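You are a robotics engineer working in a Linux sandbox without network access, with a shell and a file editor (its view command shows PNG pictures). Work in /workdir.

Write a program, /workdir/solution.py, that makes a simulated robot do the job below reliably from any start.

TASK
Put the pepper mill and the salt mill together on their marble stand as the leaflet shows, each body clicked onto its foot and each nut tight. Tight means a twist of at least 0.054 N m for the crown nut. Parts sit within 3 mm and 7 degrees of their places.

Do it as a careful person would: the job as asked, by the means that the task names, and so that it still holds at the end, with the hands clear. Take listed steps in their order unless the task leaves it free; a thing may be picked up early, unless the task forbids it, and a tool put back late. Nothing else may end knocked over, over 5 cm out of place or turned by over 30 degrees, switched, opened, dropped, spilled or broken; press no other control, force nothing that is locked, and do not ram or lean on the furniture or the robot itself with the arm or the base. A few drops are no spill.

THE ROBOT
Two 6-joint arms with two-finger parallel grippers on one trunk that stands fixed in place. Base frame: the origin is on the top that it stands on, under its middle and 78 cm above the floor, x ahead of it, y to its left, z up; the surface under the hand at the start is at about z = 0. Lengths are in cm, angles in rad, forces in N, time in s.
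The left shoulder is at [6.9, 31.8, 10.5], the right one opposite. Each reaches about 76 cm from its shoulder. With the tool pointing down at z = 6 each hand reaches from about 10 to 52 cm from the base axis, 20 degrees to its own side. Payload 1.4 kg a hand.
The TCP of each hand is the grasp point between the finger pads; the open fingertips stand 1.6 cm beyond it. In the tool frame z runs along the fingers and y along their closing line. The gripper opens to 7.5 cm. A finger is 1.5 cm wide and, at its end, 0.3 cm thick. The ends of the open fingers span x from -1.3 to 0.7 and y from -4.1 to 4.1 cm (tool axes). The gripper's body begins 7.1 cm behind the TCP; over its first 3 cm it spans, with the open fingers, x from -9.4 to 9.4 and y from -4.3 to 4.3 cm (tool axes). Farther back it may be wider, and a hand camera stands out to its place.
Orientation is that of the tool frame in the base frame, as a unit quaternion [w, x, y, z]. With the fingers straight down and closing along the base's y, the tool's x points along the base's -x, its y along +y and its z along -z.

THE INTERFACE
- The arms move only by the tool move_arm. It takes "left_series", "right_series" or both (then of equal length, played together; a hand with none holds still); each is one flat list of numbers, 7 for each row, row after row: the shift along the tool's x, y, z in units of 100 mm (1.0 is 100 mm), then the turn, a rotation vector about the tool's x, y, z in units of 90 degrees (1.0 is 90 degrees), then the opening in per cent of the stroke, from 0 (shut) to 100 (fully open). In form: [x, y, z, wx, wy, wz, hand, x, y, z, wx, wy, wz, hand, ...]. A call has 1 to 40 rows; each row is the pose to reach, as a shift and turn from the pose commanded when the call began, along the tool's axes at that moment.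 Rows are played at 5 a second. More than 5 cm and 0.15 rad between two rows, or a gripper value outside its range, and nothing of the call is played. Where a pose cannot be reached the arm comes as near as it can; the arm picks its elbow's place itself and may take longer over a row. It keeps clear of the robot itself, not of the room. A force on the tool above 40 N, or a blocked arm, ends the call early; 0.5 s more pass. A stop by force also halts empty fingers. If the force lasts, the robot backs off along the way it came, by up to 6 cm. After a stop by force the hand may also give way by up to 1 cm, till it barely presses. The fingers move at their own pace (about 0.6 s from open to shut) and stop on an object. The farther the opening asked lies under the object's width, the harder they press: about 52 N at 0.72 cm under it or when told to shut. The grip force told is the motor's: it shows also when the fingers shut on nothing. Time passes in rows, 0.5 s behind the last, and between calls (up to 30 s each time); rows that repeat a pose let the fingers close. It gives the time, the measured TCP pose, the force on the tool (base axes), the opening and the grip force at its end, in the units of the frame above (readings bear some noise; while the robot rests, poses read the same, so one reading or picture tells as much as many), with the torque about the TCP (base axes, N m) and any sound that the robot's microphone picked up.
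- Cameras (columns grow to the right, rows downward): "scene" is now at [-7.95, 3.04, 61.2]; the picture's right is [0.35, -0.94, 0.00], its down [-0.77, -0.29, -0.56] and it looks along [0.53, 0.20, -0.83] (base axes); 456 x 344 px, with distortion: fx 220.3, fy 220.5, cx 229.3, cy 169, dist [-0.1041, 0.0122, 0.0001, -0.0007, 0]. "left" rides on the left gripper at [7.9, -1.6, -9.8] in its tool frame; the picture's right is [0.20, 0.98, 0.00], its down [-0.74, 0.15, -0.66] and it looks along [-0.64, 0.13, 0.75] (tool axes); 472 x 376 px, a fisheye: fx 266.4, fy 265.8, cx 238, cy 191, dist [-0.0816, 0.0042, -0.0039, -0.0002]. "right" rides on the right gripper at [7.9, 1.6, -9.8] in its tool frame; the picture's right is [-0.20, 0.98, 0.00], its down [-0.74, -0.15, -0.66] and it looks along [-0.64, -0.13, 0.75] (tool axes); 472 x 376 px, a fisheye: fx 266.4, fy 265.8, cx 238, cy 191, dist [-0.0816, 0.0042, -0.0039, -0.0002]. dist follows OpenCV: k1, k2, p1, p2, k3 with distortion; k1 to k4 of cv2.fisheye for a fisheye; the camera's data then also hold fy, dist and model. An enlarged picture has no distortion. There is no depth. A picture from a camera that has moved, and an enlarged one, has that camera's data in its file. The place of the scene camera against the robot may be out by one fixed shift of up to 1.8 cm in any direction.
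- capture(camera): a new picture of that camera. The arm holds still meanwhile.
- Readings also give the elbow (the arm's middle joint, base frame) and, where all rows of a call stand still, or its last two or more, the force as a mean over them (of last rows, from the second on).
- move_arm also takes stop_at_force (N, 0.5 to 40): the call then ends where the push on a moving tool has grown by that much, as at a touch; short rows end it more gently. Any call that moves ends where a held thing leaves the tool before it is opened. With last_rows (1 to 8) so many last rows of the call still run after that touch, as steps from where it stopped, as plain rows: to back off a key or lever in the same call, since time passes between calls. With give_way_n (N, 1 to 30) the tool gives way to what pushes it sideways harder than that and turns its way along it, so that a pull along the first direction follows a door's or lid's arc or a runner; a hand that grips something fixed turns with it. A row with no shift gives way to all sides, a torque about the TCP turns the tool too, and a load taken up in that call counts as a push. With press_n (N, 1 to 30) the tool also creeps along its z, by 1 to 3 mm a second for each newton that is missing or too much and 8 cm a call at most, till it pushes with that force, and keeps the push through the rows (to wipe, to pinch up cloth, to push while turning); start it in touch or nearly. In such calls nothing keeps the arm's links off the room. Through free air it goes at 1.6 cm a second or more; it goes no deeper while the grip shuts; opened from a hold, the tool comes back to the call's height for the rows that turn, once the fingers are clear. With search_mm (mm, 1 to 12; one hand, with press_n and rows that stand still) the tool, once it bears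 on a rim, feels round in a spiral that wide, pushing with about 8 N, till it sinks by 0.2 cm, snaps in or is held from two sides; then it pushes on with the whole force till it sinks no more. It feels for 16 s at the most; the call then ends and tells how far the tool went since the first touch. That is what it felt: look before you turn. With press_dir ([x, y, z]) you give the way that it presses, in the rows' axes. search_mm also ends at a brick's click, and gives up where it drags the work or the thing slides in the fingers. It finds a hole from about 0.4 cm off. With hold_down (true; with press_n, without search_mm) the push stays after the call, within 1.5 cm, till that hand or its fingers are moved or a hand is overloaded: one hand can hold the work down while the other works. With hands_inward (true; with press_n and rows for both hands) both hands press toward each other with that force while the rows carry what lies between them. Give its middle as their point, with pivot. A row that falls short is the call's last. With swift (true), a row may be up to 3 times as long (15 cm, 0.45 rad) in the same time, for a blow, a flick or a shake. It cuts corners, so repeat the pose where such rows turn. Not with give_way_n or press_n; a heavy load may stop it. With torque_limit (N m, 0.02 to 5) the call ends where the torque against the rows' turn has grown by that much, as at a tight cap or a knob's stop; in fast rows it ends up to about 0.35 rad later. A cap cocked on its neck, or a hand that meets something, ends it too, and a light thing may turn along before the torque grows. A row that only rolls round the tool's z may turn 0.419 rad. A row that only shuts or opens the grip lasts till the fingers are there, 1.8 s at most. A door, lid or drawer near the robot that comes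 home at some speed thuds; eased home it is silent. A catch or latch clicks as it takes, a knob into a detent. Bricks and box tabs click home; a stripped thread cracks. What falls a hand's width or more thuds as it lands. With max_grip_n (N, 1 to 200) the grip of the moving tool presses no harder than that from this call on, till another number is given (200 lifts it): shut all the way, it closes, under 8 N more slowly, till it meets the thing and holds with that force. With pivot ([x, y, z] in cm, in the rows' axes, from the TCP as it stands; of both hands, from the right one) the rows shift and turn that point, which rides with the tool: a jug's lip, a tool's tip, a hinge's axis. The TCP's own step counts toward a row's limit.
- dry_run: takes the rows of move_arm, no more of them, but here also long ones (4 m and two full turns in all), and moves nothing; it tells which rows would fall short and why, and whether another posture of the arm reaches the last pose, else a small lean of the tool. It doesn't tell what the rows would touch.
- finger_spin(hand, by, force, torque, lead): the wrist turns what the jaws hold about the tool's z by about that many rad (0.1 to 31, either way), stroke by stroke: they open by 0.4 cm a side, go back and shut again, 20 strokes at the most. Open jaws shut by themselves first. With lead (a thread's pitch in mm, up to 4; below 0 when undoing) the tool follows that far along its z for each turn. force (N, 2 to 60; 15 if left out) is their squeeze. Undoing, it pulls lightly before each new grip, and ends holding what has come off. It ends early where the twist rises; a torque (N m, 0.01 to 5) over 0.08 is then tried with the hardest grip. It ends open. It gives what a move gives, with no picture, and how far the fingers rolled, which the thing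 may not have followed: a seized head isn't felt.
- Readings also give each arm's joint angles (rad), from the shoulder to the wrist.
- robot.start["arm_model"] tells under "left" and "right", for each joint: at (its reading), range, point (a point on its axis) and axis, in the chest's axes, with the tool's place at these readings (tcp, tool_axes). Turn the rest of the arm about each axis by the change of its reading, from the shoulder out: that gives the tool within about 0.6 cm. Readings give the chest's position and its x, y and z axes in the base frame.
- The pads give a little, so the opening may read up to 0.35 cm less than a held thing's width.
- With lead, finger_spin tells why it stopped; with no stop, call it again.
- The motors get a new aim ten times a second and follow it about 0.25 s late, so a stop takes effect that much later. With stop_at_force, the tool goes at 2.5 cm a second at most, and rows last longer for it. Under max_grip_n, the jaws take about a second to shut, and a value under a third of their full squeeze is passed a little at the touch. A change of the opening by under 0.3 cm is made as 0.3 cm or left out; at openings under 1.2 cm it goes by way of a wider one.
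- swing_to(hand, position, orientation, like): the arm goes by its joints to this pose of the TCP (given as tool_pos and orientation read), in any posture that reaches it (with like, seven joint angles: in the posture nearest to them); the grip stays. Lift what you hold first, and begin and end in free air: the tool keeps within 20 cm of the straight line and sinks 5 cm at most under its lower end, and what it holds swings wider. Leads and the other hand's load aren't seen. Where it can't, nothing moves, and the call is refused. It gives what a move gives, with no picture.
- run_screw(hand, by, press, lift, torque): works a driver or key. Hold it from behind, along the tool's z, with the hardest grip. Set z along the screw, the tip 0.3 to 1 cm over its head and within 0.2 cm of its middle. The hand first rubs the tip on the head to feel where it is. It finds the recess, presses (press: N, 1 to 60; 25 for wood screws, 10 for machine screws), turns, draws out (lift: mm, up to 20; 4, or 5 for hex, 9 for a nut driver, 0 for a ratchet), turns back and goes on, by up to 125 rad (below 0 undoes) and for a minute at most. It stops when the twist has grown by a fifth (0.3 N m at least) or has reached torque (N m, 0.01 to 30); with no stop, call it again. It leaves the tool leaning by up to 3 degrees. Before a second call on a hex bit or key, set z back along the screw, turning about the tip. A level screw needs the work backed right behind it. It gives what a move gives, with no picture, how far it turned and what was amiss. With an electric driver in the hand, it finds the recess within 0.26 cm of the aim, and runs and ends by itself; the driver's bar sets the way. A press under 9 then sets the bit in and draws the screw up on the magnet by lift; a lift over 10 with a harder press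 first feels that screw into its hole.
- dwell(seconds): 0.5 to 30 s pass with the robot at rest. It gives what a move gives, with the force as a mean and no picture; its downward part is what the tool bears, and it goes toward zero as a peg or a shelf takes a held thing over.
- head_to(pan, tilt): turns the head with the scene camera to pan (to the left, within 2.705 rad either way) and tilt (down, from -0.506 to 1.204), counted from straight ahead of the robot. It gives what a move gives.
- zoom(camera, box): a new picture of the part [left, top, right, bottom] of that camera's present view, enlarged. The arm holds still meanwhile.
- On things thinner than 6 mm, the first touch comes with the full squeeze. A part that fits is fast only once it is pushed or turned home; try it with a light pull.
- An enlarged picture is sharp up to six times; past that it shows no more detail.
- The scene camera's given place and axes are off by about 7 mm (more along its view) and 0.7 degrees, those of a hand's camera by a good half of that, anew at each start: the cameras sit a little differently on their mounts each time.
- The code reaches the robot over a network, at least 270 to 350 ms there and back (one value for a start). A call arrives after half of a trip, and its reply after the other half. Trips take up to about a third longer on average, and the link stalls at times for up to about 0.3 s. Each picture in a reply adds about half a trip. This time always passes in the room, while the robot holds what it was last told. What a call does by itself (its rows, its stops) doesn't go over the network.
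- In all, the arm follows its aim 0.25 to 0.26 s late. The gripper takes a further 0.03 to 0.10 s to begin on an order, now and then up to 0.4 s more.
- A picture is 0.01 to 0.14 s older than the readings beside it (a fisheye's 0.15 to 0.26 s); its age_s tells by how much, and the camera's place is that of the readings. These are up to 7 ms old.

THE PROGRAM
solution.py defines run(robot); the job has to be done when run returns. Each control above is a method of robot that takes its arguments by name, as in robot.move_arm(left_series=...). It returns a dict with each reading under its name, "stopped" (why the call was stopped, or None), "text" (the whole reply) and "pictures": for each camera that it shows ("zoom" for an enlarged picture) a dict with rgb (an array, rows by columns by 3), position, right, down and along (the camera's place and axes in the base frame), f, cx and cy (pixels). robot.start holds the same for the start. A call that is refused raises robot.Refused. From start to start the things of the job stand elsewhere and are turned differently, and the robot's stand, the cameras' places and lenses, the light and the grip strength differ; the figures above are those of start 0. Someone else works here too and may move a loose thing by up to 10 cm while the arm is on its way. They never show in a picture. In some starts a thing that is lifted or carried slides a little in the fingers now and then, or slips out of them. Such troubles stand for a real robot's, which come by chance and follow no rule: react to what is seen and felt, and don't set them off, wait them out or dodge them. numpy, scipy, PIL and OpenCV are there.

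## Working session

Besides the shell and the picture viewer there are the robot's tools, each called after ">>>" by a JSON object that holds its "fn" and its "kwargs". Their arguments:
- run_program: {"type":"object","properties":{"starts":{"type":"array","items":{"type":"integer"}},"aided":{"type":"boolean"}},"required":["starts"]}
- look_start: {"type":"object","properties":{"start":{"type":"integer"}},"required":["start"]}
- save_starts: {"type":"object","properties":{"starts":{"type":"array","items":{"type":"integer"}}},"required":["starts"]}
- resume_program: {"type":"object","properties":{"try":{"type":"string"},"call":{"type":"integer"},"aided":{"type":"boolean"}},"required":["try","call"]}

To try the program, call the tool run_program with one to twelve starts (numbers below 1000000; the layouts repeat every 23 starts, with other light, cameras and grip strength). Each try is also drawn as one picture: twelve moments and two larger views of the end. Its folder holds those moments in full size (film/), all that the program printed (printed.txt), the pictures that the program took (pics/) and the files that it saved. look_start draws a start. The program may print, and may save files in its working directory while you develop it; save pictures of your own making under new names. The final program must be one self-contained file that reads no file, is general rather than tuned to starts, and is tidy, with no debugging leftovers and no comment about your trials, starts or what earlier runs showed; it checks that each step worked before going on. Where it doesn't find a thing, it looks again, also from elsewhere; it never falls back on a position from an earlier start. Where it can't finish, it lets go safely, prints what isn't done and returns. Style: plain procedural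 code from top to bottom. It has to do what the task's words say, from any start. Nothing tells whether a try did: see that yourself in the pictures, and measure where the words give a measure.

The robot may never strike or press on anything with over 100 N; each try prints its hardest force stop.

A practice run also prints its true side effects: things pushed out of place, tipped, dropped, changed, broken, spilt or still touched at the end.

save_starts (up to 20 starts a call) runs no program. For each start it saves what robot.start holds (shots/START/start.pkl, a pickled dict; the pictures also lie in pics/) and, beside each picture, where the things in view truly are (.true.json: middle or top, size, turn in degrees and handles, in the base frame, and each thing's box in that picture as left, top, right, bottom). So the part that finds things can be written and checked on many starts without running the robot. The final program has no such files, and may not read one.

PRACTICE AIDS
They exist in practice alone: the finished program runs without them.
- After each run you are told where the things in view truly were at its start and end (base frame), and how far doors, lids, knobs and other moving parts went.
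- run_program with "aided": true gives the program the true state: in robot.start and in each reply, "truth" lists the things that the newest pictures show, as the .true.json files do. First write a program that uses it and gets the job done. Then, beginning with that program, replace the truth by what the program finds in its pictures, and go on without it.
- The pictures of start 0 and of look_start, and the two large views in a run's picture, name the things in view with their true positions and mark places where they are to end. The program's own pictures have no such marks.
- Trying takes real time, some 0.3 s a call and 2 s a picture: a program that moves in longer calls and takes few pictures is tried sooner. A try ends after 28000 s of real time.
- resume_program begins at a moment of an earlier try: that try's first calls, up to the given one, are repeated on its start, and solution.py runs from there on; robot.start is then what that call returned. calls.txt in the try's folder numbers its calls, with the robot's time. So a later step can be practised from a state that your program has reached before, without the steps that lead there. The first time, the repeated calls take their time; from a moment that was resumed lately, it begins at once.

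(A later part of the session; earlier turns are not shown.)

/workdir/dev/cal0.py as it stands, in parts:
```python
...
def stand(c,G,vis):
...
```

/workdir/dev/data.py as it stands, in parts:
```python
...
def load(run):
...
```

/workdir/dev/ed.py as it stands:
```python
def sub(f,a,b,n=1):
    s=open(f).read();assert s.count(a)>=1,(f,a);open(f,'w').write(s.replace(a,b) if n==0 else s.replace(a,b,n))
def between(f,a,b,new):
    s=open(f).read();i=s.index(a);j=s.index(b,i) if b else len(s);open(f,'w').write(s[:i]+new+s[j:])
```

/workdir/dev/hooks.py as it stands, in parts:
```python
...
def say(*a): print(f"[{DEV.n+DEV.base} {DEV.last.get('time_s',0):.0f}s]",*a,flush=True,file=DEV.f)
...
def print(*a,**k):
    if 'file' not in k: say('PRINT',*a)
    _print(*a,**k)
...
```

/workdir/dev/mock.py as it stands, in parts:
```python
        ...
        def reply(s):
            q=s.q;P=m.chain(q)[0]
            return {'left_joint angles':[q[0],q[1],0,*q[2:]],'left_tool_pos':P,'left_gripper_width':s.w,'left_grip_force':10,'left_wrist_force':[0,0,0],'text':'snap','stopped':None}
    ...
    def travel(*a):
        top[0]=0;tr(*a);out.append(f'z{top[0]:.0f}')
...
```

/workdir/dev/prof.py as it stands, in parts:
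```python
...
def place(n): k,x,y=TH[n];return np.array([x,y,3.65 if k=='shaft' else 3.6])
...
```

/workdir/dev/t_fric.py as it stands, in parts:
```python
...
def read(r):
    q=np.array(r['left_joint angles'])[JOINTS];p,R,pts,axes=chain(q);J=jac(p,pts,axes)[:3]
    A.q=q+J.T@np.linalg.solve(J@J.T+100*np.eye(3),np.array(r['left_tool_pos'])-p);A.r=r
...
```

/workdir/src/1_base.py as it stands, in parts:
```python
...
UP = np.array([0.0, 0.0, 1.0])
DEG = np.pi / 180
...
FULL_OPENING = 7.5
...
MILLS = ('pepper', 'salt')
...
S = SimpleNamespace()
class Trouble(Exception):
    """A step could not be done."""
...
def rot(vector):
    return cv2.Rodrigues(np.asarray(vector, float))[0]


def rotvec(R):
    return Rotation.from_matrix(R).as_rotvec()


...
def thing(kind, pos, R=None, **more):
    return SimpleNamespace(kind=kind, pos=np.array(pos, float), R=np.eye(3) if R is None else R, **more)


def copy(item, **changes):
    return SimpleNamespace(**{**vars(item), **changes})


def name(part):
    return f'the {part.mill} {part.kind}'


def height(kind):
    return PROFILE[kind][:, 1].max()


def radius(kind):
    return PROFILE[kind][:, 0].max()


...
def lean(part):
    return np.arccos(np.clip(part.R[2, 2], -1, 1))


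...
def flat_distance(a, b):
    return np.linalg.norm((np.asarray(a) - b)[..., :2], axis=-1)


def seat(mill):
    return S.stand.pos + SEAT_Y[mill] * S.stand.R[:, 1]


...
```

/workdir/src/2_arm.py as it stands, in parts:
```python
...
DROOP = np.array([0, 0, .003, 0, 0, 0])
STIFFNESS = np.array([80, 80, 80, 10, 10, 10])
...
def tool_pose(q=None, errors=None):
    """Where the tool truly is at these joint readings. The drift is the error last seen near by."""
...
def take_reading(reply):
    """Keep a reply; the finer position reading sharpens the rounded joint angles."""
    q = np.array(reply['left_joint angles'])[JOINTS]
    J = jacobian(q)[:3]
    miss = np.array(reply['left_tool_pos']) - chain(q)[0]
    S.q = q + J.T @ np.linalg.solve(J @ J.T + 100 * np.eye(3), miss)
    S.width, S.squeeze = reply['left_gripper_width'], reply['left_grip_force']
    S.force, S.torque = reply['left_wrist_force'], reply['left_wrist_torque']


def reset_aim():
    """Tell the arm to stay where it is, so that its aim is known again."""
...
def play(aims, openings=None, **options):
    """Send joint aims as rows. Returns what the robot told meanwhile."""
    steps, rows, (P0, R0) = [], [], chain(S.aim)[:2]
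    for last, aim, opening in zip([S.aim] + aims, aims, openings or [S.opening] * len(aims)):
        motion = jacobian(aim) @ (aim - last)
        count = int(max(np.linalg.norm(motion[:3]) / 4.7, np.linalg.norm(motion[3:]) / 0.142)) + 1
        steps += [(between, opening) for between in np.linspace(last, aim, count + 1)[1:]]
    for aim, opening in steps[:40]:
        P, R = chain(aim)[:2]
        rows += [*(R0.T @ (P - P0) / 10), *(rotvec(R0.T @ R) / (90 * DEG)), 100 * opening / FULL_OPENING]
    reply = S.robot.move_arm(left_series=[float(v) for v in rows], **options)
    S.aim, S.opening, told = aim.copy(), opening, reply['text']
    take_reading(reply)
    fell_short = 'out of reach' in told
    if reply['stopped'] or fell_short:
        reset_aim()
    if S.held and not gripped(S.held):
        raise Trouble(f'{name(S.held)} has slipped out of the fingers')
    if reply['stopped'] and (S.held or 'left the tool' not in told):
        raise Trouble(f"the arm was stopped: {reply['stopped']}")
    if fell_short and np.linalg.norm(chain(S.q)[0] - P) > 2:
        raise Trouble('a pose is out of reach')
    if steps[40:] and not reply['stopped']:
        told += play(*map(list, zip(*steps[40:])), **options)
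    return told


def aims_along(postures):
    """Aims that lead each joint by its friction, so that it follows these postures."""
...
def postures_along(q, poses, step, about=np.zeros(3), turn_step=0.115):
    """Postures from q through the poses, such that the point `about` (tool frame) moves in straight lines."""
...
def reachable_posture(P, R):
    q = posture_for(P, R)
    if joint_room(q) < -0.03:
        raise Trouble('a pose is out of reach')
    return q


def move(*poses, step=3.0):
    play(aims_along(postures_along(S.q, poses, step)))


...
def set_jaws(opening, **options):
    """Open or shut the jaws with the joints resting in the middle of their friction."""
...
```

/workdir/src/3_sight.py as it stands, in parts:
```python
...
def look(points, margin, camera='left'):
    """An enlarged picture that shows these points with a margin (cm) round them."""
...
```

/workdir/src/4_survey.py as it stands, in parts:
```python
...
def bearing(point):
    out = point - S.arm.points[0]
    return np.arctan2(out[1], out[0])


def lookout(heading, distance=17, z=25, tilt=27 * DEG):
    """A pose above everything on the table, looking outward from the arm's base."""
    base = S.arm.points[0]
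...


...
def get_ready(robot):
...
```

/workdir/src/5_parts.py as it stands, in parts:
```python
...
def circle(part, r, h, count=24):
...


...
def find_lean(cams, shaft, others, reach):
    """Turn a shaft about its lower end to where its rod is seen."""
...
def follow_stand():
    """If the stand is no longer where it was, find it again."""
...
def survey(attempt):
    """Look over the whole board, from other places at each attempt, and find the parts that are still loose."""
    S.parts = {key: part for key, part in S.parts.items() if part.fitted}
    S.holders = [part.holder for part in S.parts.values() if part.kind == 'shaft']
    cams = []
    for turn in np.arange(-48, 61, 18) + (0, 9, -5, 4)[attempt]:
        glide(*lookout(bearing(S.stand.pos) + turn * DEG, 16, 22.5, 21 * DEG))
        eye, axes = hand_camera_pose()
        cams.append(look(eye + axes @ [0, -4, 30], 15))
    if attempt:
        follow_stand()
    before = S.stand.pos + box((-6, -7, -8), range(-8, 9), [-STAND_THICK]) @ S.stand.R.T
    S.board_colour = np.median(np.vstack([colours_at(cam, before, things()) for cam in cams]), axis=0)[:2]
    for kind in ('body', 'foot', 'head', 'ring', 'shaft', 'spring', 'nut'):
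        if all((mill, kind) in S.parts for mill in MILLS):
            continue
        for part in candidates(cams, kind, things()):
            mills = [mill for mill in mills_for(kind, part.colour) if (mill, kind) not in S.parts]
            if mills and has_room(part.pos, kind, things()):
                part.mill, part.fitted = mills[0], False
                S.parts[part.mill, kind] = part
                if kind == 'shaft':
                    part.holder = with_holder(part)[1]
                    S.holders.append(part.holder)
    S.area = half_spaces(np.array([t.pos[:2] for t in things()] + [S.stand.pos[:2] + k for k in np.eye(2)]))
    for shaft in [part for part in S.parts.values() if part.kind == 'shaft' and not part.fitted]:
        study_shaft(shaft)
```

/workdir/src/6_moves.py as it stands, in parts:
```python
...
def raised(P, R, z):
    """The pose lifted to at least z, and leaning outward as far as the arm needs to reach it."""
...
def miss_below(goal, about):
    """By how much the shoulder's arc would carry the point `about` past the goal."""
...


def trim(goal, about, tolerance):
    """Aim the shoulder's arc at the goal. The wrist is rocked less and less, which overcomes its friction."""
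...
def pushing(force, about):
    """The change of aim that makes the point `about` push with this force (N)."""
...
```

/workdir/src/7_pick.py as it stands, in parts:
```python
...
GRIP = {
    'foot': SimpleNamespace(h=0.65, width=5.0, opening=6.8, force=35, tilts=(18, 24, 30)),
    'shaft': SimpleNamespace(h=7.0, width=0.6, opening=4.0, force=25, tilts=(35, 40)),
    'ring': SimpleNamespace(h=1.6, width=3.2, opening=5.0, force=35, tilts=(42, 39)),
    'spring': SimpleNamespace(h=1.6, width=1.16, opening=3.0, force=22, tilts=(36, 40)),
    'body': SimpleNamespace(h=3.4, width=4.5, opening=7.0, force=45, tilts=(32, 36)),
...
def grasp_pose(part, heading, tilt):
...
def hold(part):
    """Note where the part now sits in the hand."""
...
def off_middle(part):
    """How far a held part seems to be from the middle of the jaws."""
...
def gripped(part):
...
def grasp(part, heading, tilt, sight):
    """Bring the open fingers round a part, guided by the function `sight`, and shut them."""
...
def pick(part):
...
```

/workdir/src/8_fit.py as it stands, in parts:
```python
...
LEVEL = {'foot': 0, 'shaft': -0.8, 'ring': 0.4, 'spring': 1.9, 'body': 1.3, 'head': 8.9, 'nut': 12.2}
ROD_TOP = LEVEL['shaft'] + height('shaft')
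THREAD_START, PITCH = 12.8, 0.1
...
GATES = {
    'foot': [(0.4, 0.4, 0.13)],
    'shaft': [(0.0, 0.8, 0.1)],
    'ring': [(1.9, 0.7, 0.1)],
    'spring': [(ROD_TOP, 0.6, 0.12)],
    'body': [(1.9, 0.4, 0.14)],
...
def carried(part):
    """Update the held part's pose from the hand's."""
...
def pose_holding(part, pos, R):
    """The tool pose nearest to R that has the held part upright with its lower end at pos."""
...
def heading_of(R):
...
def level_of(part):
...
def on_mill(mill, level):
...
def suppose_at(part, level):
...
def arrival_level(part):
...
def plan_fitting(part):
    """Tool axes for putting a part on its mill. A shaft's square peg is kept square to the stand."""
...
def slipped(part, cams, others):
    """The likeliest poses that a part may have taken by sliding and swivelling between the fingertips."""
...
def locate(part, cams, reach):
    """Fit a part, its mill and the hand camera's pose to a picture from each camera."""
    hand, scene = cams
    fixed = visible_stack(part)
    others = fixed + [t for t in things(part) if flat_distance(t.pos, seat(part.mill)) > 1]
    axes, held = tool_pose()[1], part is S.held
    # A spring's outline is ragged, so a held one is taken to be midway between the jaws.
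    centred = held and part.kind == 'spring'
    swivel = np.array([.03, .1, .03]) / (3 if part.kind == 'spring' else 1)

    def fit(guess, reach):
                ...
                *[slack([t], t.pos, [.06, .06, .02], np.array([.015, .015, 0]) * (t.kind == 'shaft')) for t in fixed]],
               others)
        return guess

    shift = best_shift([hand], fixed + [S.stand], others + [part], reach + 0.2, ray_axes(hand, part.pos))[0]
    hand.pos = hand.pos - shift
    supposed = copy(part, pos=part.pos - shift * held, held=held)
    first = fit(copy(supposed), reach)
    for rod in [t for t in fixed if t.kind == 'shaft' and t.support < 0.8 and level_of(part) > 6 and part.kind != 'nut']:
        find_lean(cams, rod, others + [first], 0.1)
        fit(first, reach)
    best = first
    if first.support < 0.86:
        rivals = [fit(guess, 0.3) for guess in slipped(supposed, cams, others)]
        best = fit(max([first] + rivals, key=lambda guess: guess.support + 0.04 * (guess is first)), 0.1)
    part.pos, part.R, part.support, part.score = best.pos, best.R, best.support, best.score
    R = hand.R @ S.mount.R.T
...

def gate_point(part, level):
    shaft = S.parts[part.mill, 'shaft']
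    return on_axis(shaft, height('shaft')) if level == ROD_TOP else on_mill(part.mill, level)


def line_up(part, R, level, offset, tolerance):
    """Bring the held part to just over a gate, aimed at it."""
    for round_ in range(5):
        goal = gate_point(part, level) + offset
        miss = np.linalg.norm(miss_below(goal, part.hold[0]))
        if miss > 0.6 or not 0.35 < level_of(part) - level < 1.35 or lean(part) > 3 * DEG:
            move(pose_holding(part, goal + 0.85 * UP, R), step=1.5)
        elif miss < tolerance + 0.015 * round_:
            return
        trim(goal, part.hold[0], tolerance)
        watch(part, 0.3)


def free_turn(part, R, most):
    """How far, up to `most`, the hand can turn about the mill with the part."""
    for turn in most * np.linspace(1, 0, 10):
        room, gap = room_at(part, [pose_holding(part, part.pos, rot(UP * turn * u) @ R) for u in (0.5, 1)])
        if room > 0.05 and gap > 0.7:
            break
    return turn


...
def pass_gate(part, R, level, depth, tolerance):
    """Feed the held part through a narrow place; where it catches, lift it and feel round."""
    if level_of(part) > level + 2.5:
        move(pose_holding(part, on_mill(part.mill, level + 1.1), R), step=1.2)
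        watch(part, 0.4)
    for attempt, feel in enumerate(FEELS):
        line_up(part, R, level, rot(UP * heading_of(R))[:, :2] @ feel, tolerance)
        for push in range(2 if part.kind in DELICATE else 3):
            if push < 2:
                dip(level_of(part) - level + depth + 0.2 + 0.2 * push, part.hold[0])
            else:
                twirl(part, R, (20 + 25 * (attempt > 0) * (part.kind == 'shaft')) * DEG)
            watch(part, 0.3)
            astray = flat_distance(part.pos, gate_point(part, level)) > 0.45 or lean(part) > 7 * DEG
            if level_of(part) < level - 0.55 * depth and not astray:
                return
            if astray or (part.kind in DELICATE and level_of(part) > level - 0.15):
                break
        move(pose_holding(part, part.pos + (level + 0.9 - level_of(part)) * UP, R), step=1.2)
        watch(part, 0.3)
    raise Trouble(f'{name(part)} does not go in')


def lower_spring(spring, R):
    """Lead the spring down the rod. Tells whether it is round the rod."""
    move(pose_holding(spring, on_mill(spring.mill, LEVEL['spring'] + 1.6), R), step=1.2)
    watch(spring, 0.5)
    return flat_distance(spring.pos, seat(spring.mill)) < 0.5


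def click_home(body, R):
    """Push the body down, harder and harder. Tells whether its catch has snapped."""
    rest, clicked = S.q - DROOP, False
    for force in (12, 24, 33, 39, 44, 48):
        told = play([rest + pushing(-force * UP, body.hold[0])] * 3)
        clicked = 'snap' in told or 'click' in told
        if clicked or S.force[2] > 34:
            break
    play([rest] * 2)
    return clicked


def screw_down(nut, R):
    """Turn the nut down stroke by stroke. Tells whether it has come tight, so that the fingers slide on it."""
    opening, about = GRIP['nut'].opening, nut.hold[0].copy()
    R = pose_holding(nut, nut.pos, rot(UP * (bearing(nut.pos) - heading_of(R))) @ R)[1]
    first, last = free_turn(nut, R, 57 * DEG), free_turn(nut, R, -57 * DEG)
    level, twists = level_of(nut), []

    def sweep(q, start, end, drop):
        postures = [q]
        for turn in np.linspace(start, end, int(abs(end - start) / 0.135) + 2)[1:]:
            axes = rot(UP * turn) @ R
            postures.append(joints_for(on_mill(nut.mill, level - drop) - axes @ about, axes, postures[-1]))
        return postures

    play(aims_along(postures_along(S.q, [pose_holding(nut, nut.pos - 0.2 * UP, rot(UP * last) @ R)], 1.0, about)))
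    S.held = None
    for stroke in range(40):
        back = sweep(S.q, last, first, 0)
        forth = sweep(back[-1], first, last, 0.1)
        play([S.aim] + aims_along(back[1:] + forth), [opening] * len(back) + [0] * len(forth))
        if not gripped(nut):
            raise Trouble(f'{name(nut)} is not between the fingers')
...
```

```bash
cd /workdir/dev; cat > tx2.py <<'E'
import pickle,glob,re,sys
for d in sorted(glob.glob(f'/workdir/runs/{sys.argv[1]}_start*')):
    L=pickle.load(open(d+'/log.pkl','rb'))
    for i,(n,k,r) in enumerate(L):
        if not isinstance(r,str) and r.get('stopped') and 'left the' in r['stopped']:
            for j in (i-1,i,i+1):
                r=L[j][2];print(d[-7:],j,L[j][0],len(L[j][1].get('left_series',[]))//7,r.get('left_tool_pos'),r.get('left_gripper_width'),r.get('left_grip_force'),r.get('left_wrist_torque'),r.get('left_joint angles',[0])[-1],(r.get('stopped') or '')[:20])
E
python3 tx2.py 022; cd ..; for s in 3 11; do echo == $s; grep -E "PRINT|stroke |sits" runs/022_start$s/trace.txt | cut -c1-170 | tail -n 16; done; grep -B3 -A3 "does not sit" runs/022_start3/trace.txt | cut -c1-200
```

```text
start11 443 move_arm 34 [34.24, 35.98, 20.22] 1.59 25.1 [0.03, 0.03, 0.15] -1.061 
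start11 444 move_arm 34 [34.32, 35.84, 20.26] 0.0 8.8 [0.01, 0.01, -0.03] -1.101 stopped in row 34 (l
start11 445 swing_to 0 [34.32, 35.83, 20.26] 0.0 8.3 [0.05, 0.01, 0.0] -1.101 
start13 506 move_arm 5 [38.63, 30.31, 22.4] 1.59 21.7 [0.01, -0.04, -0.03] -0.464 
start13 507 move_arm 21 [32.99, 40.91, 22.37] 0.0 0.1 [0.01, 0.01, 0.02] -0.417 stopped in row 7 (le
start13 508 swing_to 0 [33.0, 40.88, 22.36] 0.0 0.1 [0.01, 0.02, -0.02] -0.417 
_start3 473 zoom 0 None None None None 0 
_start3 474 move_arm 32 [39.38, 35.18, 19.54] 0.0 40.1 [-0.02, 0.01, 0.02] -0.826 stopped in row 32 (l
_start3 475 swing_to 0 [39.39, 35.16, 19.54] 0.0 40.2 [0.0, 0.02, 0.02] -0.826 
_start6 157 move_arm 6 [26.68, 54.09, 9.53] 3.08 35.6 [0.03, -0.01, 0.03] 1.538 
_start6 158 move_arm 40 [27.15, 54.06, 24.31] 0.0 46.3 [0.0, -0.02, 0.0] 1.175 stopped in row 11 (l
_start6 159 swing_to 0 [27.11, 54.09, 24.31] 0.0 46.4 [-0.01, 0.0, 0.03] 1.173 
_start8 550 zoom 0 None None None None 0 
_start8 551 move_arm 32 [39.93, 15.17, 20.46] 0.0 17.3 [0.03, 0.01, -0.08] -0.684 stopped in row 31 (l
_start8 552 swing_to 0 [39.91, 15.13, 20.46] 0.0 16.4 [-0.01, -0.02, -0.01] -0.682 
== 3
[457 1077s] stroke 9 0.579 1.6 24.4 [0.02, -0.04, 0.04] [-3.0, -2.8, -0.2]
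[460 1088s] stroke 10 0.605 1.6 25.5 [-0.01, -0.05, 0.04] [-3.2, -2.2, 0.4]
[461 1097s] stroke 11 0.585 1.6 23.8 [0.0, -0.02, 0.04] [-3.4, -1.5, 0.2]
[462 1106s] stroke 12 0.585 1.6 24.1 [0.04, -0.07, 0.03] [-3.4, -2.1, -0.2]
[463 1115s] stroke 13 0.285 1.6 25.0 [0.03, -0.03, 0.06] [-3.2, -3.9, 0.8]
[464 1124s] stroke 14 0.584 1.58 24.6 [0.01, -0.02, 0.04] [-2.7, -2.7, -0.3]
[467 1135s] stroke 15 0.564 1.6 24.3 [0.04, -0.05, 0.06] [-3.7, -2.8, -0.7]
[468 1144s] stroke 16 0.545 1.6 23.8 [0.01, -0.07, 0.03] [-2.6, -2.0, -0.2]
[469 1152s] stroke 17 0.543 1.6 24.1 [-0.03, -0.02, 0.08] [-2.4, -2.5, -0.9]
[470 1162s] stroke 18 0.544 1.6 24.8 [-0.01, -0.01, 0.05] [-3.5, -1.9, 0.3]
[471 1171s] stroke 19 0.633 1.58 24.4 [-0.01, -0.01, 0.12] [-2.1, -2.5, 0.3]
[475 1184s] PRINT the arm was stopped: stopped in row 32 (left hand): the held thing left the tool; the commanded pose is now the measured one; trying again
[662 1557s] PRINT the pepper nut does not go in; trying again
[841 1927s] PRINT the pepper nut does not go in; trying again
[1017 2274s] PRINT the pepper nut does not go in; trying again
[1017 2274s] PRINT Stopped: the pepper nut could not be fitted. Not done: pepper nut, salt nut
== 11
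[429 965s] stroke 8 0.424 1.59 24.7 [0.03, -0.04, 0.03] [-1.9, -2.4, -0.3]
[430 974s] stroke 9 0.453 1.59 24.1 [0.03, -0.04, 0.04] [-2.5, -2.4, -0.2]
[433 985s] stroke 10 0.429 1.62 24.7 [0.0, -0.03, 0.04] [-1.1, -1.9, -1.5]
[434 995s] stroke 11 0.456 1.59 23.7 [0.0, -0.03, 0.05] [-1.7, -2.4, 1.4]
[435 1004s] stroke 12 0.447 1.59 25.3 [-0.01, -0.08, 0.03] [-1.1, -2.5, 0.4]
[436 1013s] stroke 13 0.216 1.59 24.9 [-0.03, -0.03, 0.08] [-1.4, -3.0, 0.0]
[437 1022s] stroke 14 0.458 1.59 23.3 [0.03, -0.07, 0.04] [-1.7, -0.6, 0.3]
[440 1033s] stroke 15 0.444 1.59 23.8 [0.01, -0.08, 0.07] [-1.3, -2.2, -1.1]
[441 1043s] stroke 16 0.325 1.59 25.2 [-0.02, -0.06, 0.02] [-2.1, -2.2, 0.1]
[442 1052s] stroke 17 0.445 1.59 25.0 [0.07, -0.03, 0.07] [-2.1, -2.3, -0.4]
[443 1061s] stroke 18 0.585 1.59 25.1 [0.03, 0.03, 0.15] [-1.5, -1.5, 0.2]
[445 1072s] PRINT the arm was stopped: stopped in row 34 (left hand): the held thing left the tool; the commanded pose is now the measured one; trying again
[597 1337s] PRINT the pepper nut does not go in; trying again
[735 1576s] PRINT the pepper nut does not go in; trying again
[888 1848s] PRINT the pepper nut does not go in; trying again
[888 1848s] PRINT Stopped: the pepper nut could not be fitted. Not done: pepper nut, salt nut
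```

```bash
cd /workdir/dev; cat see.py; export OMP_NUM_THREADS=1; python3 see.py 4 2.6 3:473 8:550 10:420 13:491
```

```text
"""see.py COLS RADIUS RUN:N,N.. : logged fits -> dev/a.png (radius 0 = whole picture; trailing r = raw; h/s = only hand/scene)"""
from lib import *
import os
ims=[];rad=float(sys.argv[2]);size=int(os.environ.get('SZ',400))
for a in sys.argv[3:]:
    run,ns=a.split(':');V=views(run if 'start' in run else '022_start'+run)
    for n in ns.split(','):
        k=int(n.rstrip('rhs'));v=[v for v in V if v.n==k][-1]
        if v.fn=='look':
            ims.append(draw(wake(v.cams[0]),[],[],f'{run} {n}',size));continue
        vars(S).update(pickle.loads(v.post));part=S.parts[v.key]
        items=[part]+(visible_stack(part)+[S.stand] if v.fn=='watch' else [])
        for j,c in enumerate(v.cams):
            if ('h' in n and j==1) or ('s' in n and j==0): continue
            ims.append(draw(wake(c),items,things(part),f'{run} {n} {part.kind} {getattr(part,"support",0):.2f}',size,(on_axis(part,min(1.5,height(part.kind)/2)),rad) if rad else None,'r' not in n))
montage(ims,int(sys.argv[1]))
```

View /workdir/dev/a.png

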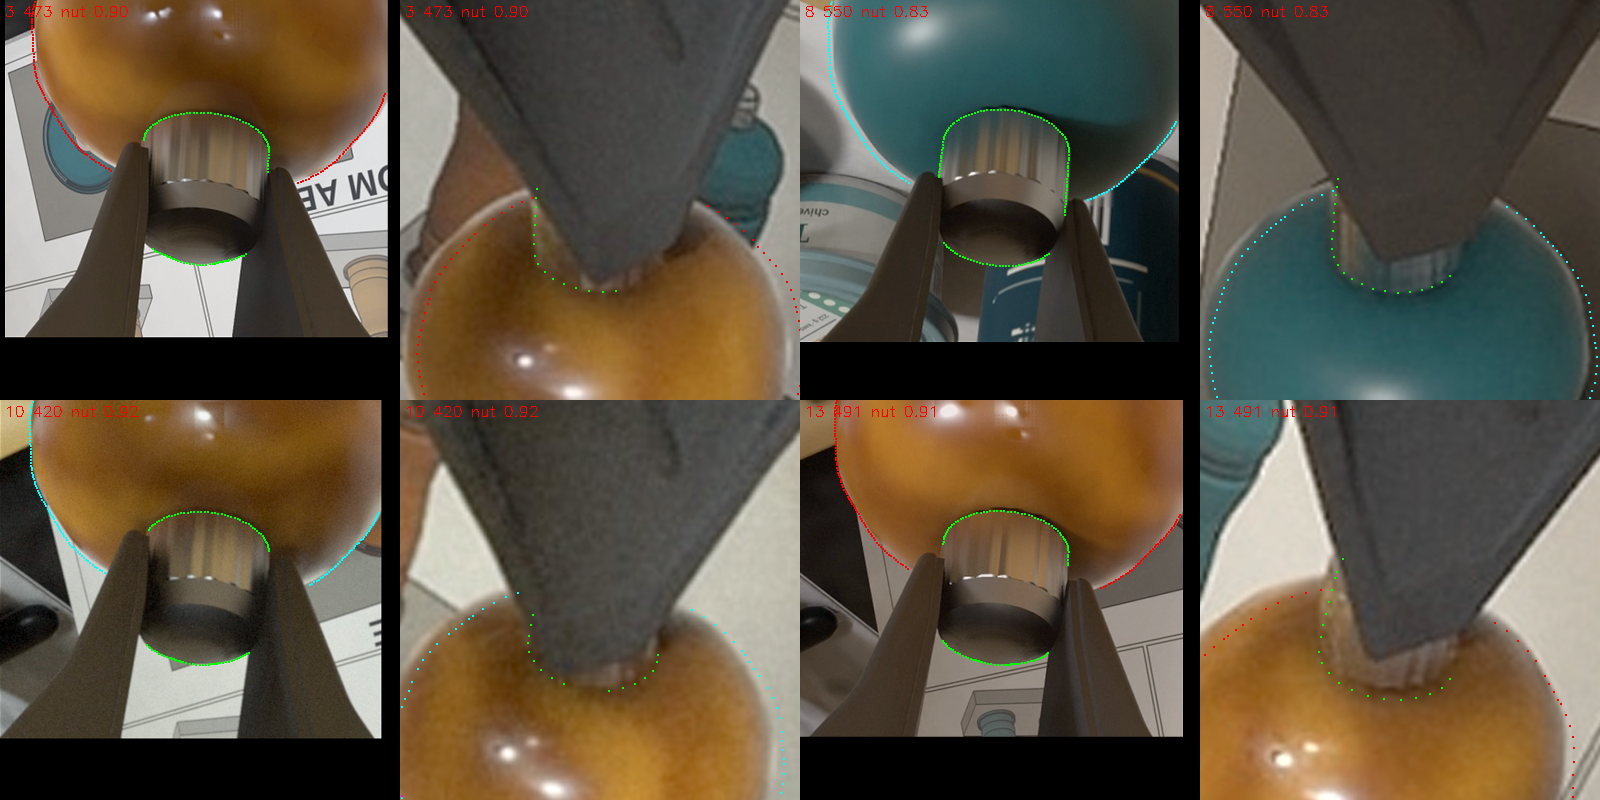

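```bash
cd /workdir/dev; cat > tx3.py <<'E'
import pickle,sys
for s,a,b in ((3,467,480),(11,440,450),(8,545,556)):
    L=pickle.load(open(f'/workdir/runs/022_start{s}/log.pkl','rb'))
    for j in range(a,b):
        n,k,r=L[j]
        if n=='zoom':
            print('   ',j,[(t['name'][:16],t['centre'],t['tilt'],round(t['yaw'])) for t in r['truth'] if ('nut' in t['name'] or 'body' in t['name']) and 'size' in t])
        else: print(s,j,n,r['time_s'],r['left_tool_pos'],r['left_gripper_width'],r['left_grip_force'],r['left_wrist_force'],r['left_joint angles'])
E
python3 tx3.py | cut -c1-260
```

```text
3 467 move_arm 1134.6 [39.36, 35.16, 19.6] 1.6 24.3 [-3.7, -2.8, -0.7] [-0.243, 0.206, 0.0, 1.306, 1.424, 1.194, -0.864]
3 468 move_arm 1143.7 [39.31, 35.19, 19.63] 1.6 23.8 [-2.6, -2.0, -0.2] [-0.243, 0.206, 0.0, 1.306, 1.426, 1.197, -0.866]
3 469 move_arm 1152.5 [39.37, 35.13, 19.57] 1.6 24.1 [-2.4, -2.5, -0.9] [-0.241, 0.209, 0.0, 1.304, 1.428, 1.196, -0.866]
3 470 move_arm 1161.8 [39.39, 35.15, 19.61] 1.6 24.8 [-3.5, -1.9, 0.3] [-0.241, 0.206, 0.0, 1.306, 1.424, 1.197, -0.866]
3 471 move_arm 1170.8 [39.29, 35.2, 19.53] 1.58 24.4 [-2.1, -2.5, 0.3] [-0.241, 0.202, 0.0, 1.314, 1.419, 1.201, -0.857]
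    472 [('pepper mill body', [39.5, 35.1, 11.0], 0, -138), ('crown nut', [39.4, 35.1, 18.6], 1, -141), ('salt mill body', [39.6, 25.4, 11.0], 0, -87), ('crown nut', [23.3, 48.2, 4.4], 0, -90)]
    473 [('pepper mill body', [39.5, 35.1, 11.0], 0, -138), ('crown nut', [39.4, 35.2, 18.6], 1, -141), ('salt mill body', [39.6, 25.4, 11.0], 0, -87), ('crown nut', [23.3, 48.2, 4.4], 0, -90)]
3 474 move_arm 1182.4 [39.38, 35.18, 19.54] 0.0 40.1 [0.9, -0.3, -0.6] [-0.236, 0.187, 0.0, 1.332, 1.393, 1.215, -0.826]
3 475 swing_to 1183.5 [39.39, 35.16, 19.54] 0.0 40.2 [0.2, -0.6, 0.9] [-0.236, 0.187, 0.0, 1.332, 1.393, 1.215, -0.826]
3 476 move_arm 1185.2 [39.39, 35.15, 19.54] 1.41 0.0 [0.2, -0.8, 0.2] [-0.236, 0.187, 0.0, 1.332, 1.393, 1.213, -0.827]
3 477 move_arm 1189.0 [22.3, 32.25, 24.42] 1.41 0.0 [0.5, 2.0, 2.2] [-0.166, -0.469, 0.0, 1.684, 1.517, 1.548, 0.019]
3 478 move_arm 1191.9 [18.23, 20.28, 21.86] 1.41 0.0 [0.7, 0.5, 1.1] [0.651, -0.443, 0.0, 1.77, 1.527, 1.548, -0.014]
    479 [('pepper mill body', [39.4, 35.1, 11.0], 0, -139), ('crown nut', [39.5, 35.0, 18.6], 0, -144), ('salt mill body', [39.6, 25.4, 11.0], 0, -87), ('crown nut', [23.3, 48.2, 4.4], 0, -90)]
11 440 move_arm 1033.2 [34.37, 35.8, 20.31] 1.59 23.8 [-1.3, -2.2, -1.1] [-0.314, -0.024, 0.0, 1.536, 1.407, 1.15, -1.075]
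11 441 move_arm 1042.7 [34.33, 35.74, 20.24] 1.59 25.2 [-2.1, -2.2, 0.1] [-0.311, -0.03, 0.0, 1.545, 1.401, 1.152, -1.087]
11 442 move_arm 1051.8 [34.33, 35.83, 20.19] 1.59 25.0 [-2.1, -2.3, -0.4] [-0.316, -0.028, 0.0, 1.545, 1.4, 1.152, -1.075]
11 443 move_arm 1060.9 [34.24, 35.98, 20.22] 1.59 25.1 [-1.5, -1.5, 0.2] [-0.316, -0.028, 0.0, 1.543, 1.401, 1.162, -1.061]
11 444 move_arm 1070.8 [34.32, 35.84, 20.26] 0.0 8.8 [0.3, -0.7, 1.1] [-0.314, -0.028, 0.0, 1.541, 1.407, 1.15, -1.101]
11 445 swing_to 1071.8 [34.32, 35.83, 20.26] 0.0 8.3 [0.4, 0.2, 0.3] [-0.314, -0.028, 0.0, 1.541, 1.407, 1.15, -1.101]
11 446 move_arm 1073.5 [34.33, 35.82, 20.26] 1.4 0.0 [0.2, -0.7, -0.6] [-0.314, -0.028, 0.0, 1.541, 1.407, 1.15, -1.101]
11 447 move_arm 1077.4 [23.61, 33.26, 25.26] 1.4 0.0 [0.1, 1.5, 1.4] [-0.206, -0.475, 0.0, 1.67, 1.459, 1.541, -0.021]
11 448 move_arm 1080.4 [19.42, 19.29, 22.43] 1.4 0.1 [1.2, 0.3, 0.9] [0.646, -0.447, 0.0, 1.756, 1.468, 1.529, -0.045]
    449 [('pepper mill body', [34.5, 35.1, 11.0], 0, -142), ('crown nut', [18.3, 53.7, 4.4], 0, -90), ('salt mill body', [34.4, 25.4, 11.0], 0, -98), ('crown nut', [34.5, 35.0, 18.6], 0, -122)]
8 545 move_arm 1409.1 [39.86, 15.34, 20.37] 1.59 21.5 [-3.5, 0.7, 0.0] [0.356, 0.283, 0.0, 1.178, 1.417, 1.248, -0.916]
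8 546 move_arm 1418.1 [39.82, 15.3, 20.32] 1.59 20.7 [-4.4, -0.2, -1.3] [0.356, 0.284, 0.0, 1.178, 1.417, 1.248, -0.916]
8 547 move_arm 1427.0 [39.84, 15.35, 20.3] 1.59 21.3 [-4.1, 0.4, -1.0] [0.354, 0.284, 0.0, 1.178, 1.417, 1.246, -0.92]
8 548 move_arm 1435.9 [39.91, 15.43, 20.31] 1.59 21.2 [-3.1, -0.4, 0.0] [0.354, 0.286, 0.0, 1.176, 1.417, 1.251, -0.909]
    549 [('pepper mill body', [39.6, 25.0, 11.0], 0, -125), ('crown nut', [39.5, 25.0, 18.6], 0, -116), ('salt mill body', [39.6, 15.4, 11.0], 0, -156), ('crown nut', [39.6, 15.6, 18.6], 1, -146)]
    550 [('pepper mill body', [39.6, 25.0, 11.0], 0, -125), ('crown nut', [39.5, 25.0, 18.6], 0, -116), ('salt mill body', [39.6, 15.4, 11.0], 0, -156), ('crown nut', [39.6, 15.6, 18.6], 1, -147)]
8 551 move_arm 1448.7 [39.93, 15.17, 20.46] 0.0 17.3 [1.4, -0.6, 0.9] [0.368, 0.241, 0.0, 1.237, 1.321, 1.309, -0.684]
8 552 swing_to 1449.7 [39.91, 15.13, 20.46] 0.0 16.4 [0.6, -0.9, 1.0] [0.368, 0.239, 0.0, 1.237, 1.321, 1.307, -0.682]
8 553 move_arm 1451.3 [39.91, 15.12, 20.47] 1.4 0.1 [-0.1, 0.2, -0.6] [0.37, 0.241, 0.0, 1.237, 1.321, 1.307, -0.682]
8 554 move_arm 1455.3 [22.5, 22.94, 25.0] 1.4 0.0 [0.5, 0.7, 2.5] [0.415, -0.473, 0.0, 1.679, 1.454, 1.569, -0.052]
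8 555 move_arm 1457.5 [16.0, 16.08, 22.2] 1.4 0.0 [1.6, 1.2, 1.0] [0.967, -0.45, 0.0, 1.768, 1.461, 1.578, -0.044]
```

```bash
cd /workdir; cat > /tmp/e3.py <<'E'
exec(open('dev/ed.py').read())
f='src/2_arm.py'
sub(f,"    S.force, S.torque = reply['left_wrist_force'], reply['left_wrist_torque']\n",
"    S.force, S.torque = reply['left_wrist_force'], reply['left_wrist_torque']\n    if S.held and ('snap' in reply['text'] or 'click' in reply['text']):\n        S.held.clicked = True\n")
sub(f,'''    if S.held and not gripped(S.held):
        raise Trouble(f'{name(S.held)} has slipped out of the fingers')
''','''    if S.held and not gripped(S.held):
        lost, S.held = S.held, None
        carried(lost)
        raise Trouble(f'{name(lost)} has slipped out of the fingers')
''')
f='src/5_parts.py'
sub(f,"part.mill, part.fitted = mills[0], False","part.mill, part.fitted, part.clicked = mills[0], False, False")
f='src/8_fit.py'
sub(f,'''    """Fit a part, its mill and the hand camera's pose to a picture from each camera."""''',
'''    """Fit a part, its mill and the hand camera's pose to a picture from each camera. Tells whether they agree."""''')
between(f,"    for rod in [t for","def gate_point",'''    rod = S.parts[part.mill, 'shaft']
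    if rod.fitted and rod.support < 0.8 and level_of(part) > 6 and part.kind != 'nut':
        find_lean(cams, rod, others + [first], 0.1)
        fit(first, reach)
    best = first
    if first.support < 0.86:
        rivals = [fit(guess, 0.3) for guess in slipped(supposed, cams, others)]
        lead = 0.15 if part.kind == 'spring' else 0.07
        best = fit(max([first] + rivals, key=lambda guess: guess.support + lead * (guess is first)), 0.1)
    part.support, part.score = best.support, best.score
    if S.stand.support < 0.45 or part.support < (0.78 if part.kind == 'shaft' else 0.55):
        return False
    part.pos, part.R, R = best.pos, best.R, hand.R @ S.mount.R.T
    part.hold = (part.pos - hand.pos) @ R + S.mount.pos, R.T @ part.R
    if held and not centred and part.support > 0.7:
        S.mount.pos[1] -= 0.2 * np.clip(off_middle(part), -0.1, 0.1)
    P, R = tool_pose()
    S.drift = S.drift + part.pos - P - R @ part.hold[0]
    return True


def watch(part, reach):
    """Measure a part against its mill in both cameras; if that fails, seek it farther afield."""
    if part is S.held:
        carried(part)
    below = thing('rim', on_mill(part.mill, max(0, level_of(part) - 2.2)))
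    points = np.vstack([circle(part, radius(part.kind), h) for h in (0, min(height(part.kind), 9))]
                       + [circle(below, 2.9 if level_of(part) < 6 else 0.5, 0)])
    for reach in (reach, reach + 1.2):
        cams = [look(points, 0.3 + reach), look(np.vstack([points, seat(part.mill)]), reach, 'scene')]
        if locate(part, cams, reach):
            return
    raise Trouble(f'{name(part)} or its mill is not seen where it should be')


''')
between(f,"def line_up","def free_turn",'''def lift_to(part, level, R):
    """The tool pose that has the held part straight above or below where it is, at this level."""
    return pose_holding(part, part.pos + (level - level_of(part)) * UP, R)


def line_up(part, R, level, offset, tolerance):
    """Bring the held part to just over a gate, aimed at it."""
    for round_ in range(5):
        goal = gate_point(part, level) + offset
        miss = np.linalg.norm(miss_below(goal, part.hold[0]))
        if miss > 0.6 or not 0.35 < level_of(part) - level < 1.35 or lean(part) > 3 * DEG:
            over = max(level_of(part), arrival_level(part) if miss > 1.2 else level + 0.85)
            move(lift_to(part, over, R), pose_holding(part, goal + (over - level) * UP, R),
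                 pose_holding(part, goal + 0.85 * UP, R), step=1.5)
        elif miss < tolerance + 0.015 * round_:
            return
        trim(goal, part.hold[0], tolerance)
        watch(part, 0.3)


''')
sub(f,'''        move(pose_holding(part, on_mill(part.mill, level + 1.1), R), step=1.2)
        watch(part, 0.4)''','''        move(*[pose_holding(part, on_mill(part.mill, over), R) for over in (level_of(part), level + 1.1)], step=1.2)
        watch(part, 0.4)''')
sub(f,"        move(pose_holding(part, part.pos + (level + 0.9 - level_of(part)) * UP, R), step=1.2)","        move(lift_to(part, level + 0.9, R), step=1.2)")
between(f,"def lower_spring",None,'''def lower_spring(spring, R):
    """Lead the spring down the rod."""
    move(pose_holding(spring, on_mill(spring.mill, LEVEL['spring'] + 1.6), R), step=1.2)
    watch(spring, 0.5)
    if flat_distance(spring.pos, seat(spring.mill)) > 0.5:
        raise Trouble(f'{name(spring)} is not round the rod')


def click_home(body, R):
    """Push the body down, harder and harder, till its catch snaps."""
    rest = S.q - DROOP
    for force in (12, 24, 33, 39, 44, 48):
        if body.clicked or S.force[2] > 34:
            break
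        play([rest + pushing(-force * UP, body.hold[0])] * 3)
    play([rest] * 2)
    if not body.clicked:
        raise Trouble(f'{name(body)} has not clicked')


def screw_down(nut, R):
    """Turn the nut down stroke by stroke till it is so tight that the fingers slide on it."""
    about, level, twists, hard, low = nut.hold[0].copy(), level_of(nut), [], 0, 0
    R = pose_holding(nut, nut.pos, rot(UP * (bearing(nut.pos) - heading_of(R))) @ R)[1]
    first, last = free_turn(nut, R, 57 * DEG), free_turn(nut, R, -57 * DEG)

    def sweep(q, end, drop):
        postures, start = [q], rotvec(tool_pose(q)[1] @ R.T)[2]
        for turn in np.linspace(start, end, int(abs(end - start) / 0.135) + 2)[1:]:
            axes = rot(UP * turn) @ R
            postures.append(reachable_posture(on_mill(nut.mill, level - drop) - axes @ about, axes))
        return postures

    play(aims_along(postures_along(S.q, [pose_holding(nut, nut.pos - 0.2 * UP, rot(UP * last) @ R)], 1.0, about)))
    S.held = None
    for stroke in range(1, 46):
        back = sweep(S.q, (first + last) / 2 if hard else first, 0)
        forth = sweep(back[-1], last, 0.1)
        play([S.aim] + aims_along(back[1:] + forth), [GRIP['nut'].opening] * len(back) + [0] * len(forth))
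        level = max(level - PITCH * (first - last) / (2 * np.pi), LEVEL['nut'] - 0.1)
        twists.append(abs(S.aim - S.q)[5] * STIFFNESS[5])
        # The fingers roll off a nut that no longer turns.
        rolled_off = not gripped(nut)
        hard = hard + 1 if rolled_off or S.torque[2] > 0.115 or twists[-1] > np.median(twists) + 0.07 else 0
        say('stroke', stroke, hard, round(twists[-1], 3), S.width, S.squeeze, S.torque, S.force)
        if rolled_off:
            set_jaws(GRIP['nut'].opening)
        if stroke % 5 == 0 or hard > 1 or rolled_off:
            watch(nut, 0.4 if rolled_off else 0.3)
            level = level_of(nut)
        low += level < LEVEL['nut'] + 0.12
        if level < LEVEL['nut'] + 0.25 and (hard > 1 or low > 10):
            return
        if stroke > 9 and level > THREAD_START - 0.05:
            break
    raise Trouble(f'{name(nut)} does not come tight')


def backed_off(P, R):
    return raised(P - 3.5 * R[:, 2] * [1, 1, 0], R, P[2] - 3.5 * R[2, 2])


def let_go(part):
    S.held = None
    set_jaws(min(GRIP[part.kind].width + 1.4, FULL_OPENING))
    move(backed_off(*tool_pose()), step=1.5)


def sits(part, reach):
    """Look whether a part that was let go is in its place."""
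    suppose_at(part, LEVEL[part.kind])
    watch(part, reach)
    sunk = abs(level_of(part) - LEVEL[part.kind]) < {'spring': 0.45, 'nut': 0.33}.get(part.kind, 0.22)
    return sunk and flat_distance(part.pos, seat(part.mill)) < 0.33 and lean(part) < 5 * DEG


def over_mill(part):
    return flat_distance(part.pos, seat(part.mill)) < 2


def made_fast(part):
    """Whether a part can no longer be lifted off its mill."""
    return part.clicked or (part.kind == 'nut' and over_mill(part) and level_of(part) < THREAD_START - 0.1)


def put_on(part):
    """Bring the held part into its place, let it go and check it."""
    R, gates = tool_pose()[1], GATES[part.kind][-1:]
    if not over_mill(part) or level_of(part) > ROD_TOP:
        R, gates = plan_fitting(part), GATES[part.kind]
        travel(*pose_holding(part, on_mill(part.mill, arrival_level(part)), R))
    part.fitting = heading_of(R)
    watch(part, 0.8)
    for gate in [] if made_fast(part) else gates:
        pass_gate(part, R, *gate)
    {'spring': lower_spring, 'body': click_home, 'nut': screw_down}.get(part.kind, lambda *_: None)(part, R)
    let_go(part)
    if not sits(part, 0.4):
        raise Trouble(f'{name(part)} does not sit in its place')


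# ---------------------------------------------------------------- the job

def take_off():
    """Lift the held part clear of its mill."""
    carried(S.held)
    if over_mill(S.held):
        move(lift_to(S.held, arrival_level(S.held), tool_pose()[1]), step=1.2)
        carried(S.held)


def set_back(part):
    """Stand the held part where it came from."""
    P, R = pose_holding(part, *part.home)
    travel(P + 3.5 * UP, R)
    move((P, R), step=0.7)
    carried(part)
    let_go(part)


def draw_back(keep):
    """Get the hand clear of everything; it keeps what it holds, or else stands it on the board."""
    if S.held and not made_fast(S.held):
        take_off()
        if not keep:
            set_back(S.held)
    elif S.opening == 0:
        S.held = None
        set_jaws(min(S.width + 1.4, FULL_OPENING))
    travel(*lookout(bearing(tool_pose()[0])))


def left_on_mill(part):
    """Look for a part on its mill. Tells whether it is in its place; grips it if it is there but not finished."""
    heading, tilt, grip = part.fitting, GRIP[part.kind].tilts[0] * DEG, GRIP[part.kind]
    suppose_at(part, LEVEL[part.kind])
    del S.parts[part.mill, part.kind]
    travel(*backed_off(*grasp_pose(part, heading, tilt)), grip.opening)
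    if sits(part, 0.8) and part.kind != 'nut' and (part.clicked or part.kind != 'body'):
        return True
    S.parts[part.mill, part.kind] = part
    move(grasp_pose(part, heading, tilt), step=1.5)
    grasp(part, heading, tilt, watch)
    return False


def install(mill, kind):
    for attempt in range(6):
        try:
            if attempt:
                draw_back(keep=attempt % 3)
                follow_stand()
            part = S.parts.get((mill, kind))
            if not S.held and part and over_mill(part) and left_on_mill(part):
                break
            if not S.held:
                if attempt or not part:
                    survey(attempt)
                if (mill, kind) not in S.parts:
                    raise Trouble(f'the {mill} {kind} was not found')
                part = S.parts[mill, kind]
                pick(part)
            put_on(part)
            break
        except (Trouble, S.robot.Refused) as trouble:
            print(f'{trouble}; trying again')
    else:
        raise Trouble(f'the {mill} {kind} could not be fitted')
    suppose_at(part, LEVEL[kind])
    part.fitted, S.parts[mill, kind] = True, part


def run(robot):
    steps = [(mill, kind) for kind in LEVEL for mill in MILLS]
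    try:
        get_ready(robot)
        while steps:
            install(*steps[0])
            steps.pop(0)
        print('Both mills are assembled.')
    except (Trouble, robot.Refused) as trouble:
        print(f'Stopped: {trouble}. Not done:', ', '.join(' '.join(step) for step in steps))
    try:
        if S.parts:
            draw_back(keep=False)
    except (Trouble, robot.Refused) as trouble:
        print(f'The hand could not be drawn back: {trouble}.')
''')
E
python3 /tmp/e3.py; cat dev/sur_r.py; cat dev/mock.py
```

```text
import lib,replay,os,time
from lib import *
ims=[];st={}
for run in sys.argv[1:]:
    r=replay.robot_for(run);t0=time.time();get_ready(r)
    rec=[];_l=lib.look
    def lk(*a): c=_l(*a);rec.append(c);return c
    lib.look=lk;survey(0);lib.look=_l
    truth=[t for l in r.log[:75] for t in l[2].get('truth',[])];ts=np.r_[[t for t in truth if t['name']=='marble mill stand'][0]['centre'][:2],5.6]
    o=''
    for (m,k),p in S.parts.items():
        c=(on_axis(p,height(k)/2)-S.stand.pos)@S.stand.R+ts
        tt=[t for t in truth if k in t['name'] and 'size' in t and 'holder' not in t['name']]
        if not tt: continue
        t=min(tt,key=lambda t:np.linalg.norm(c-t['centre']))
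        o+=f' {m[0]}{k}:{np.linalg.norm(c-t["centre"]):.1f}/{p.score:.2f}'+(f'(lean {lean(p)/DEG:.1f} true {t["tilt"]} s{p.support:.2f})' if k=='shaft' else '')
    print(run,len(S.parts),o,round(time.time()-t0),flush=True)
    st[run]=(pickle.dumps({k:v for k,v in vars(S).items() if k not in('robot','lens')}),[NS(**{k:v for k,v in vars(c).items() if k not in('image','fields')}) for c in rec],truth,ts)
pickle.dump(st,open(f'sur_{os.getpid()%2}_{sys.argv[1]}.pkl','wb'))
"""mock.py START.. : run the planning of src/*.py on a kinematic robot with perfect sight"""
import sys,glob,pickle,json,numpy as np,time
from types import SimpleNamespace as NS
src=''.join(open(f).read() for f in sorted(glob.glob('/workdir/src/*.py')))
T={'body':[(43.5,51.2),(43.5,15)],'foot':[(35,51.2),(26.5,15.7)],'head':[(43.5,59.4),(35,59.4)],'ring':[(26,59.7),(26.5,24.7)],'shaft':[(44.5,43.8),(35.7,15)],'spring':[(28.5,53.7),(28.5,48.2)],'nut':[(23.3,53.7),(23.3,48.2)]}
def go(n,verbose):
    g={};exec(compile(src,'src','exec'),g);m=NS(**g);S=m.S
    start=pickle.load(open(f'/workdir/shots/{n}/start.pkl','rb'))
    th=json.load(open(glob.glob(f'/workdir/shots/{n}/pics/*scene*.true.json')[0]))['things']
    off=np.array([t['centre'][:2] for t in th if t['name']=='salt mill foot'][0])-T['foot'][1]
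    class Robot:
        class Refused(Exception): pass
        t=0;w=7.5;calls=0
        def reply(s):
            q=s.q;P=m.chain(q)[0]
            return {'left_joint angles':[q[0],q[1],0,*q[2:]],'left_tool_pos':P,'left_gripper_width':s.w,'left_grip_force':10,'left_wrist_force':[0,0,0],'text':'snap','stopped':None}
        def swing_to(s,**k): s.aim=s.q.copy();return s.reply()
        def move_arm(s,left_series,**k):
            P0,R0=m.chain(s.aim)[:2];s.calls+=1;s.t+=.9
            for r in np.reshape(left_series,(-1,7)):
                a=m.joints_for(P0+R0@r[:3]*10,R0@m.rot(r[3:6]*np.pi/2),s.aim,m.chain);s.aim=a;s.t+=.2
                s.q=np.clip(s.q,a+m.DROOP-m.FRICTION,a+m.DROOP+m.FRICTION)
                s.w=max(r[6]*.075,m.GRIP[s.kind].width if hasattr(s,'kind') else 0)
            return s.reply()
    rb=Robot();rb.start=start;rb.q=np.array(start['left_joint angles'])[m.JOINTS];rb.aim=rb.q.copy()
    g['say']=lambda *a:None;g['DEV']=NS(last={'left_wrist_torque':0,'left_wrist_force':0})
    g['calibrate_mount']=lambda:None
    def find_stand():
        S.stand=m.thing('stand',[39.5+off[0],30.2+off[1],5.6]);return S.stand,None
    g['find_stand']=find_stand;g['calibrate_scene']=lambda *a:0
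    def sight_stand(*a): S.sights.append(0)
    g['sight_stand']=sight_stand
    g['look']=lambda *a,**k:NS(pos=np.zeros(3),R=np.eye(3))
    g['best_shift']=lambda *a:(np.zeros(3),1);g['find_lean']=lambda *a:0;g['refine']=lambda *a:0
    g['colours_at']=lambda *a:np.zeros((3,3))
    g['candidates']=lambda cams,kind,others:[m.thing(kind,[*(np.array(p)+off),3.6],colour=i) for i,p in enumerate(T[kind])]
    g['mills_for']=lambda kind,c:[m.MILLS[c]]
    def sight_loose(part,reach): rb.kind=part.kind;rb.t+=1.5;return True
    g['sight_loose']=sight_loose
    def watch(part,reach):
        rb.t+=3;part.support=1
        if part is S.held: m.carried(part)
        elif part.kind=='nut': m.suppose_at(part,12.2)
        m.hold(part)
    g['watch']=watch
    out=[]
    pg=g['plan_grasp']
    def plan_grasp(part):
        r=pg(part);h,t=r;gap=m.clearance([m.grasp_pose(part,h,t),m.hover_pose(part,h,t)],m.GRIP[part.kind].opening,m.obstacles(part))
        out.append(f'\n {part.mill[0]}{part.kind:7} turn {(h-m.bearing(part.pos))/m.DEG:4.0f} tilt {t/m.DEG:.0f} gap {gap:.1f}');return r
    g['plan_grasp']=plan_grasp
    pf=g['plan_fitting']
    def plan_fitting(part):
        R=pf(part);ro,gap=m.room_at(part,[m.pose_holding(part,m.on_mill(part.mill,l),R) for l in np.linspace(m.arrival_level(part),m.LEVEL[part.kind]+.5,4)])
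        out.append(f'| fit {m.heading_of(R)/m.DEG:4.0f} room {ro:.2f} gap {gap:.1f}');return R
    g['plan_fitting']=plan_fitting
    ft=g['free_turn']
    def free_turn(*a):
        r=ft(*a);out.append(f'ft {r/m.DEG:.0f}');return r
    g['free_turn']=free_turn
    tr=g['travel'];pl=g['play'];top=[0]
    def play(aims,*a,**k):
        top[0]=max([top[0]]+[m.chain(q)[0][2] for q in aims]);return pl(aims,*a,**k)
    g['play']=play
    def travel(*a):
        top[0]=0;tr(*a);out.append(f'z{top[0]:.0f}')
    g['travel']=travel
    t0=time.time();print(n,off,end=' ');g['run'](rb)
    if verbose: print(' '.join(out))
    print('   sim',round(rb.t),'calls',rb.calls,'cpu',round(time.time()-t0))
if __name__=='__main__':
    for n in sys.argv[1:]: go(int(n.rstrip('v')),n.endswith('v'))
```

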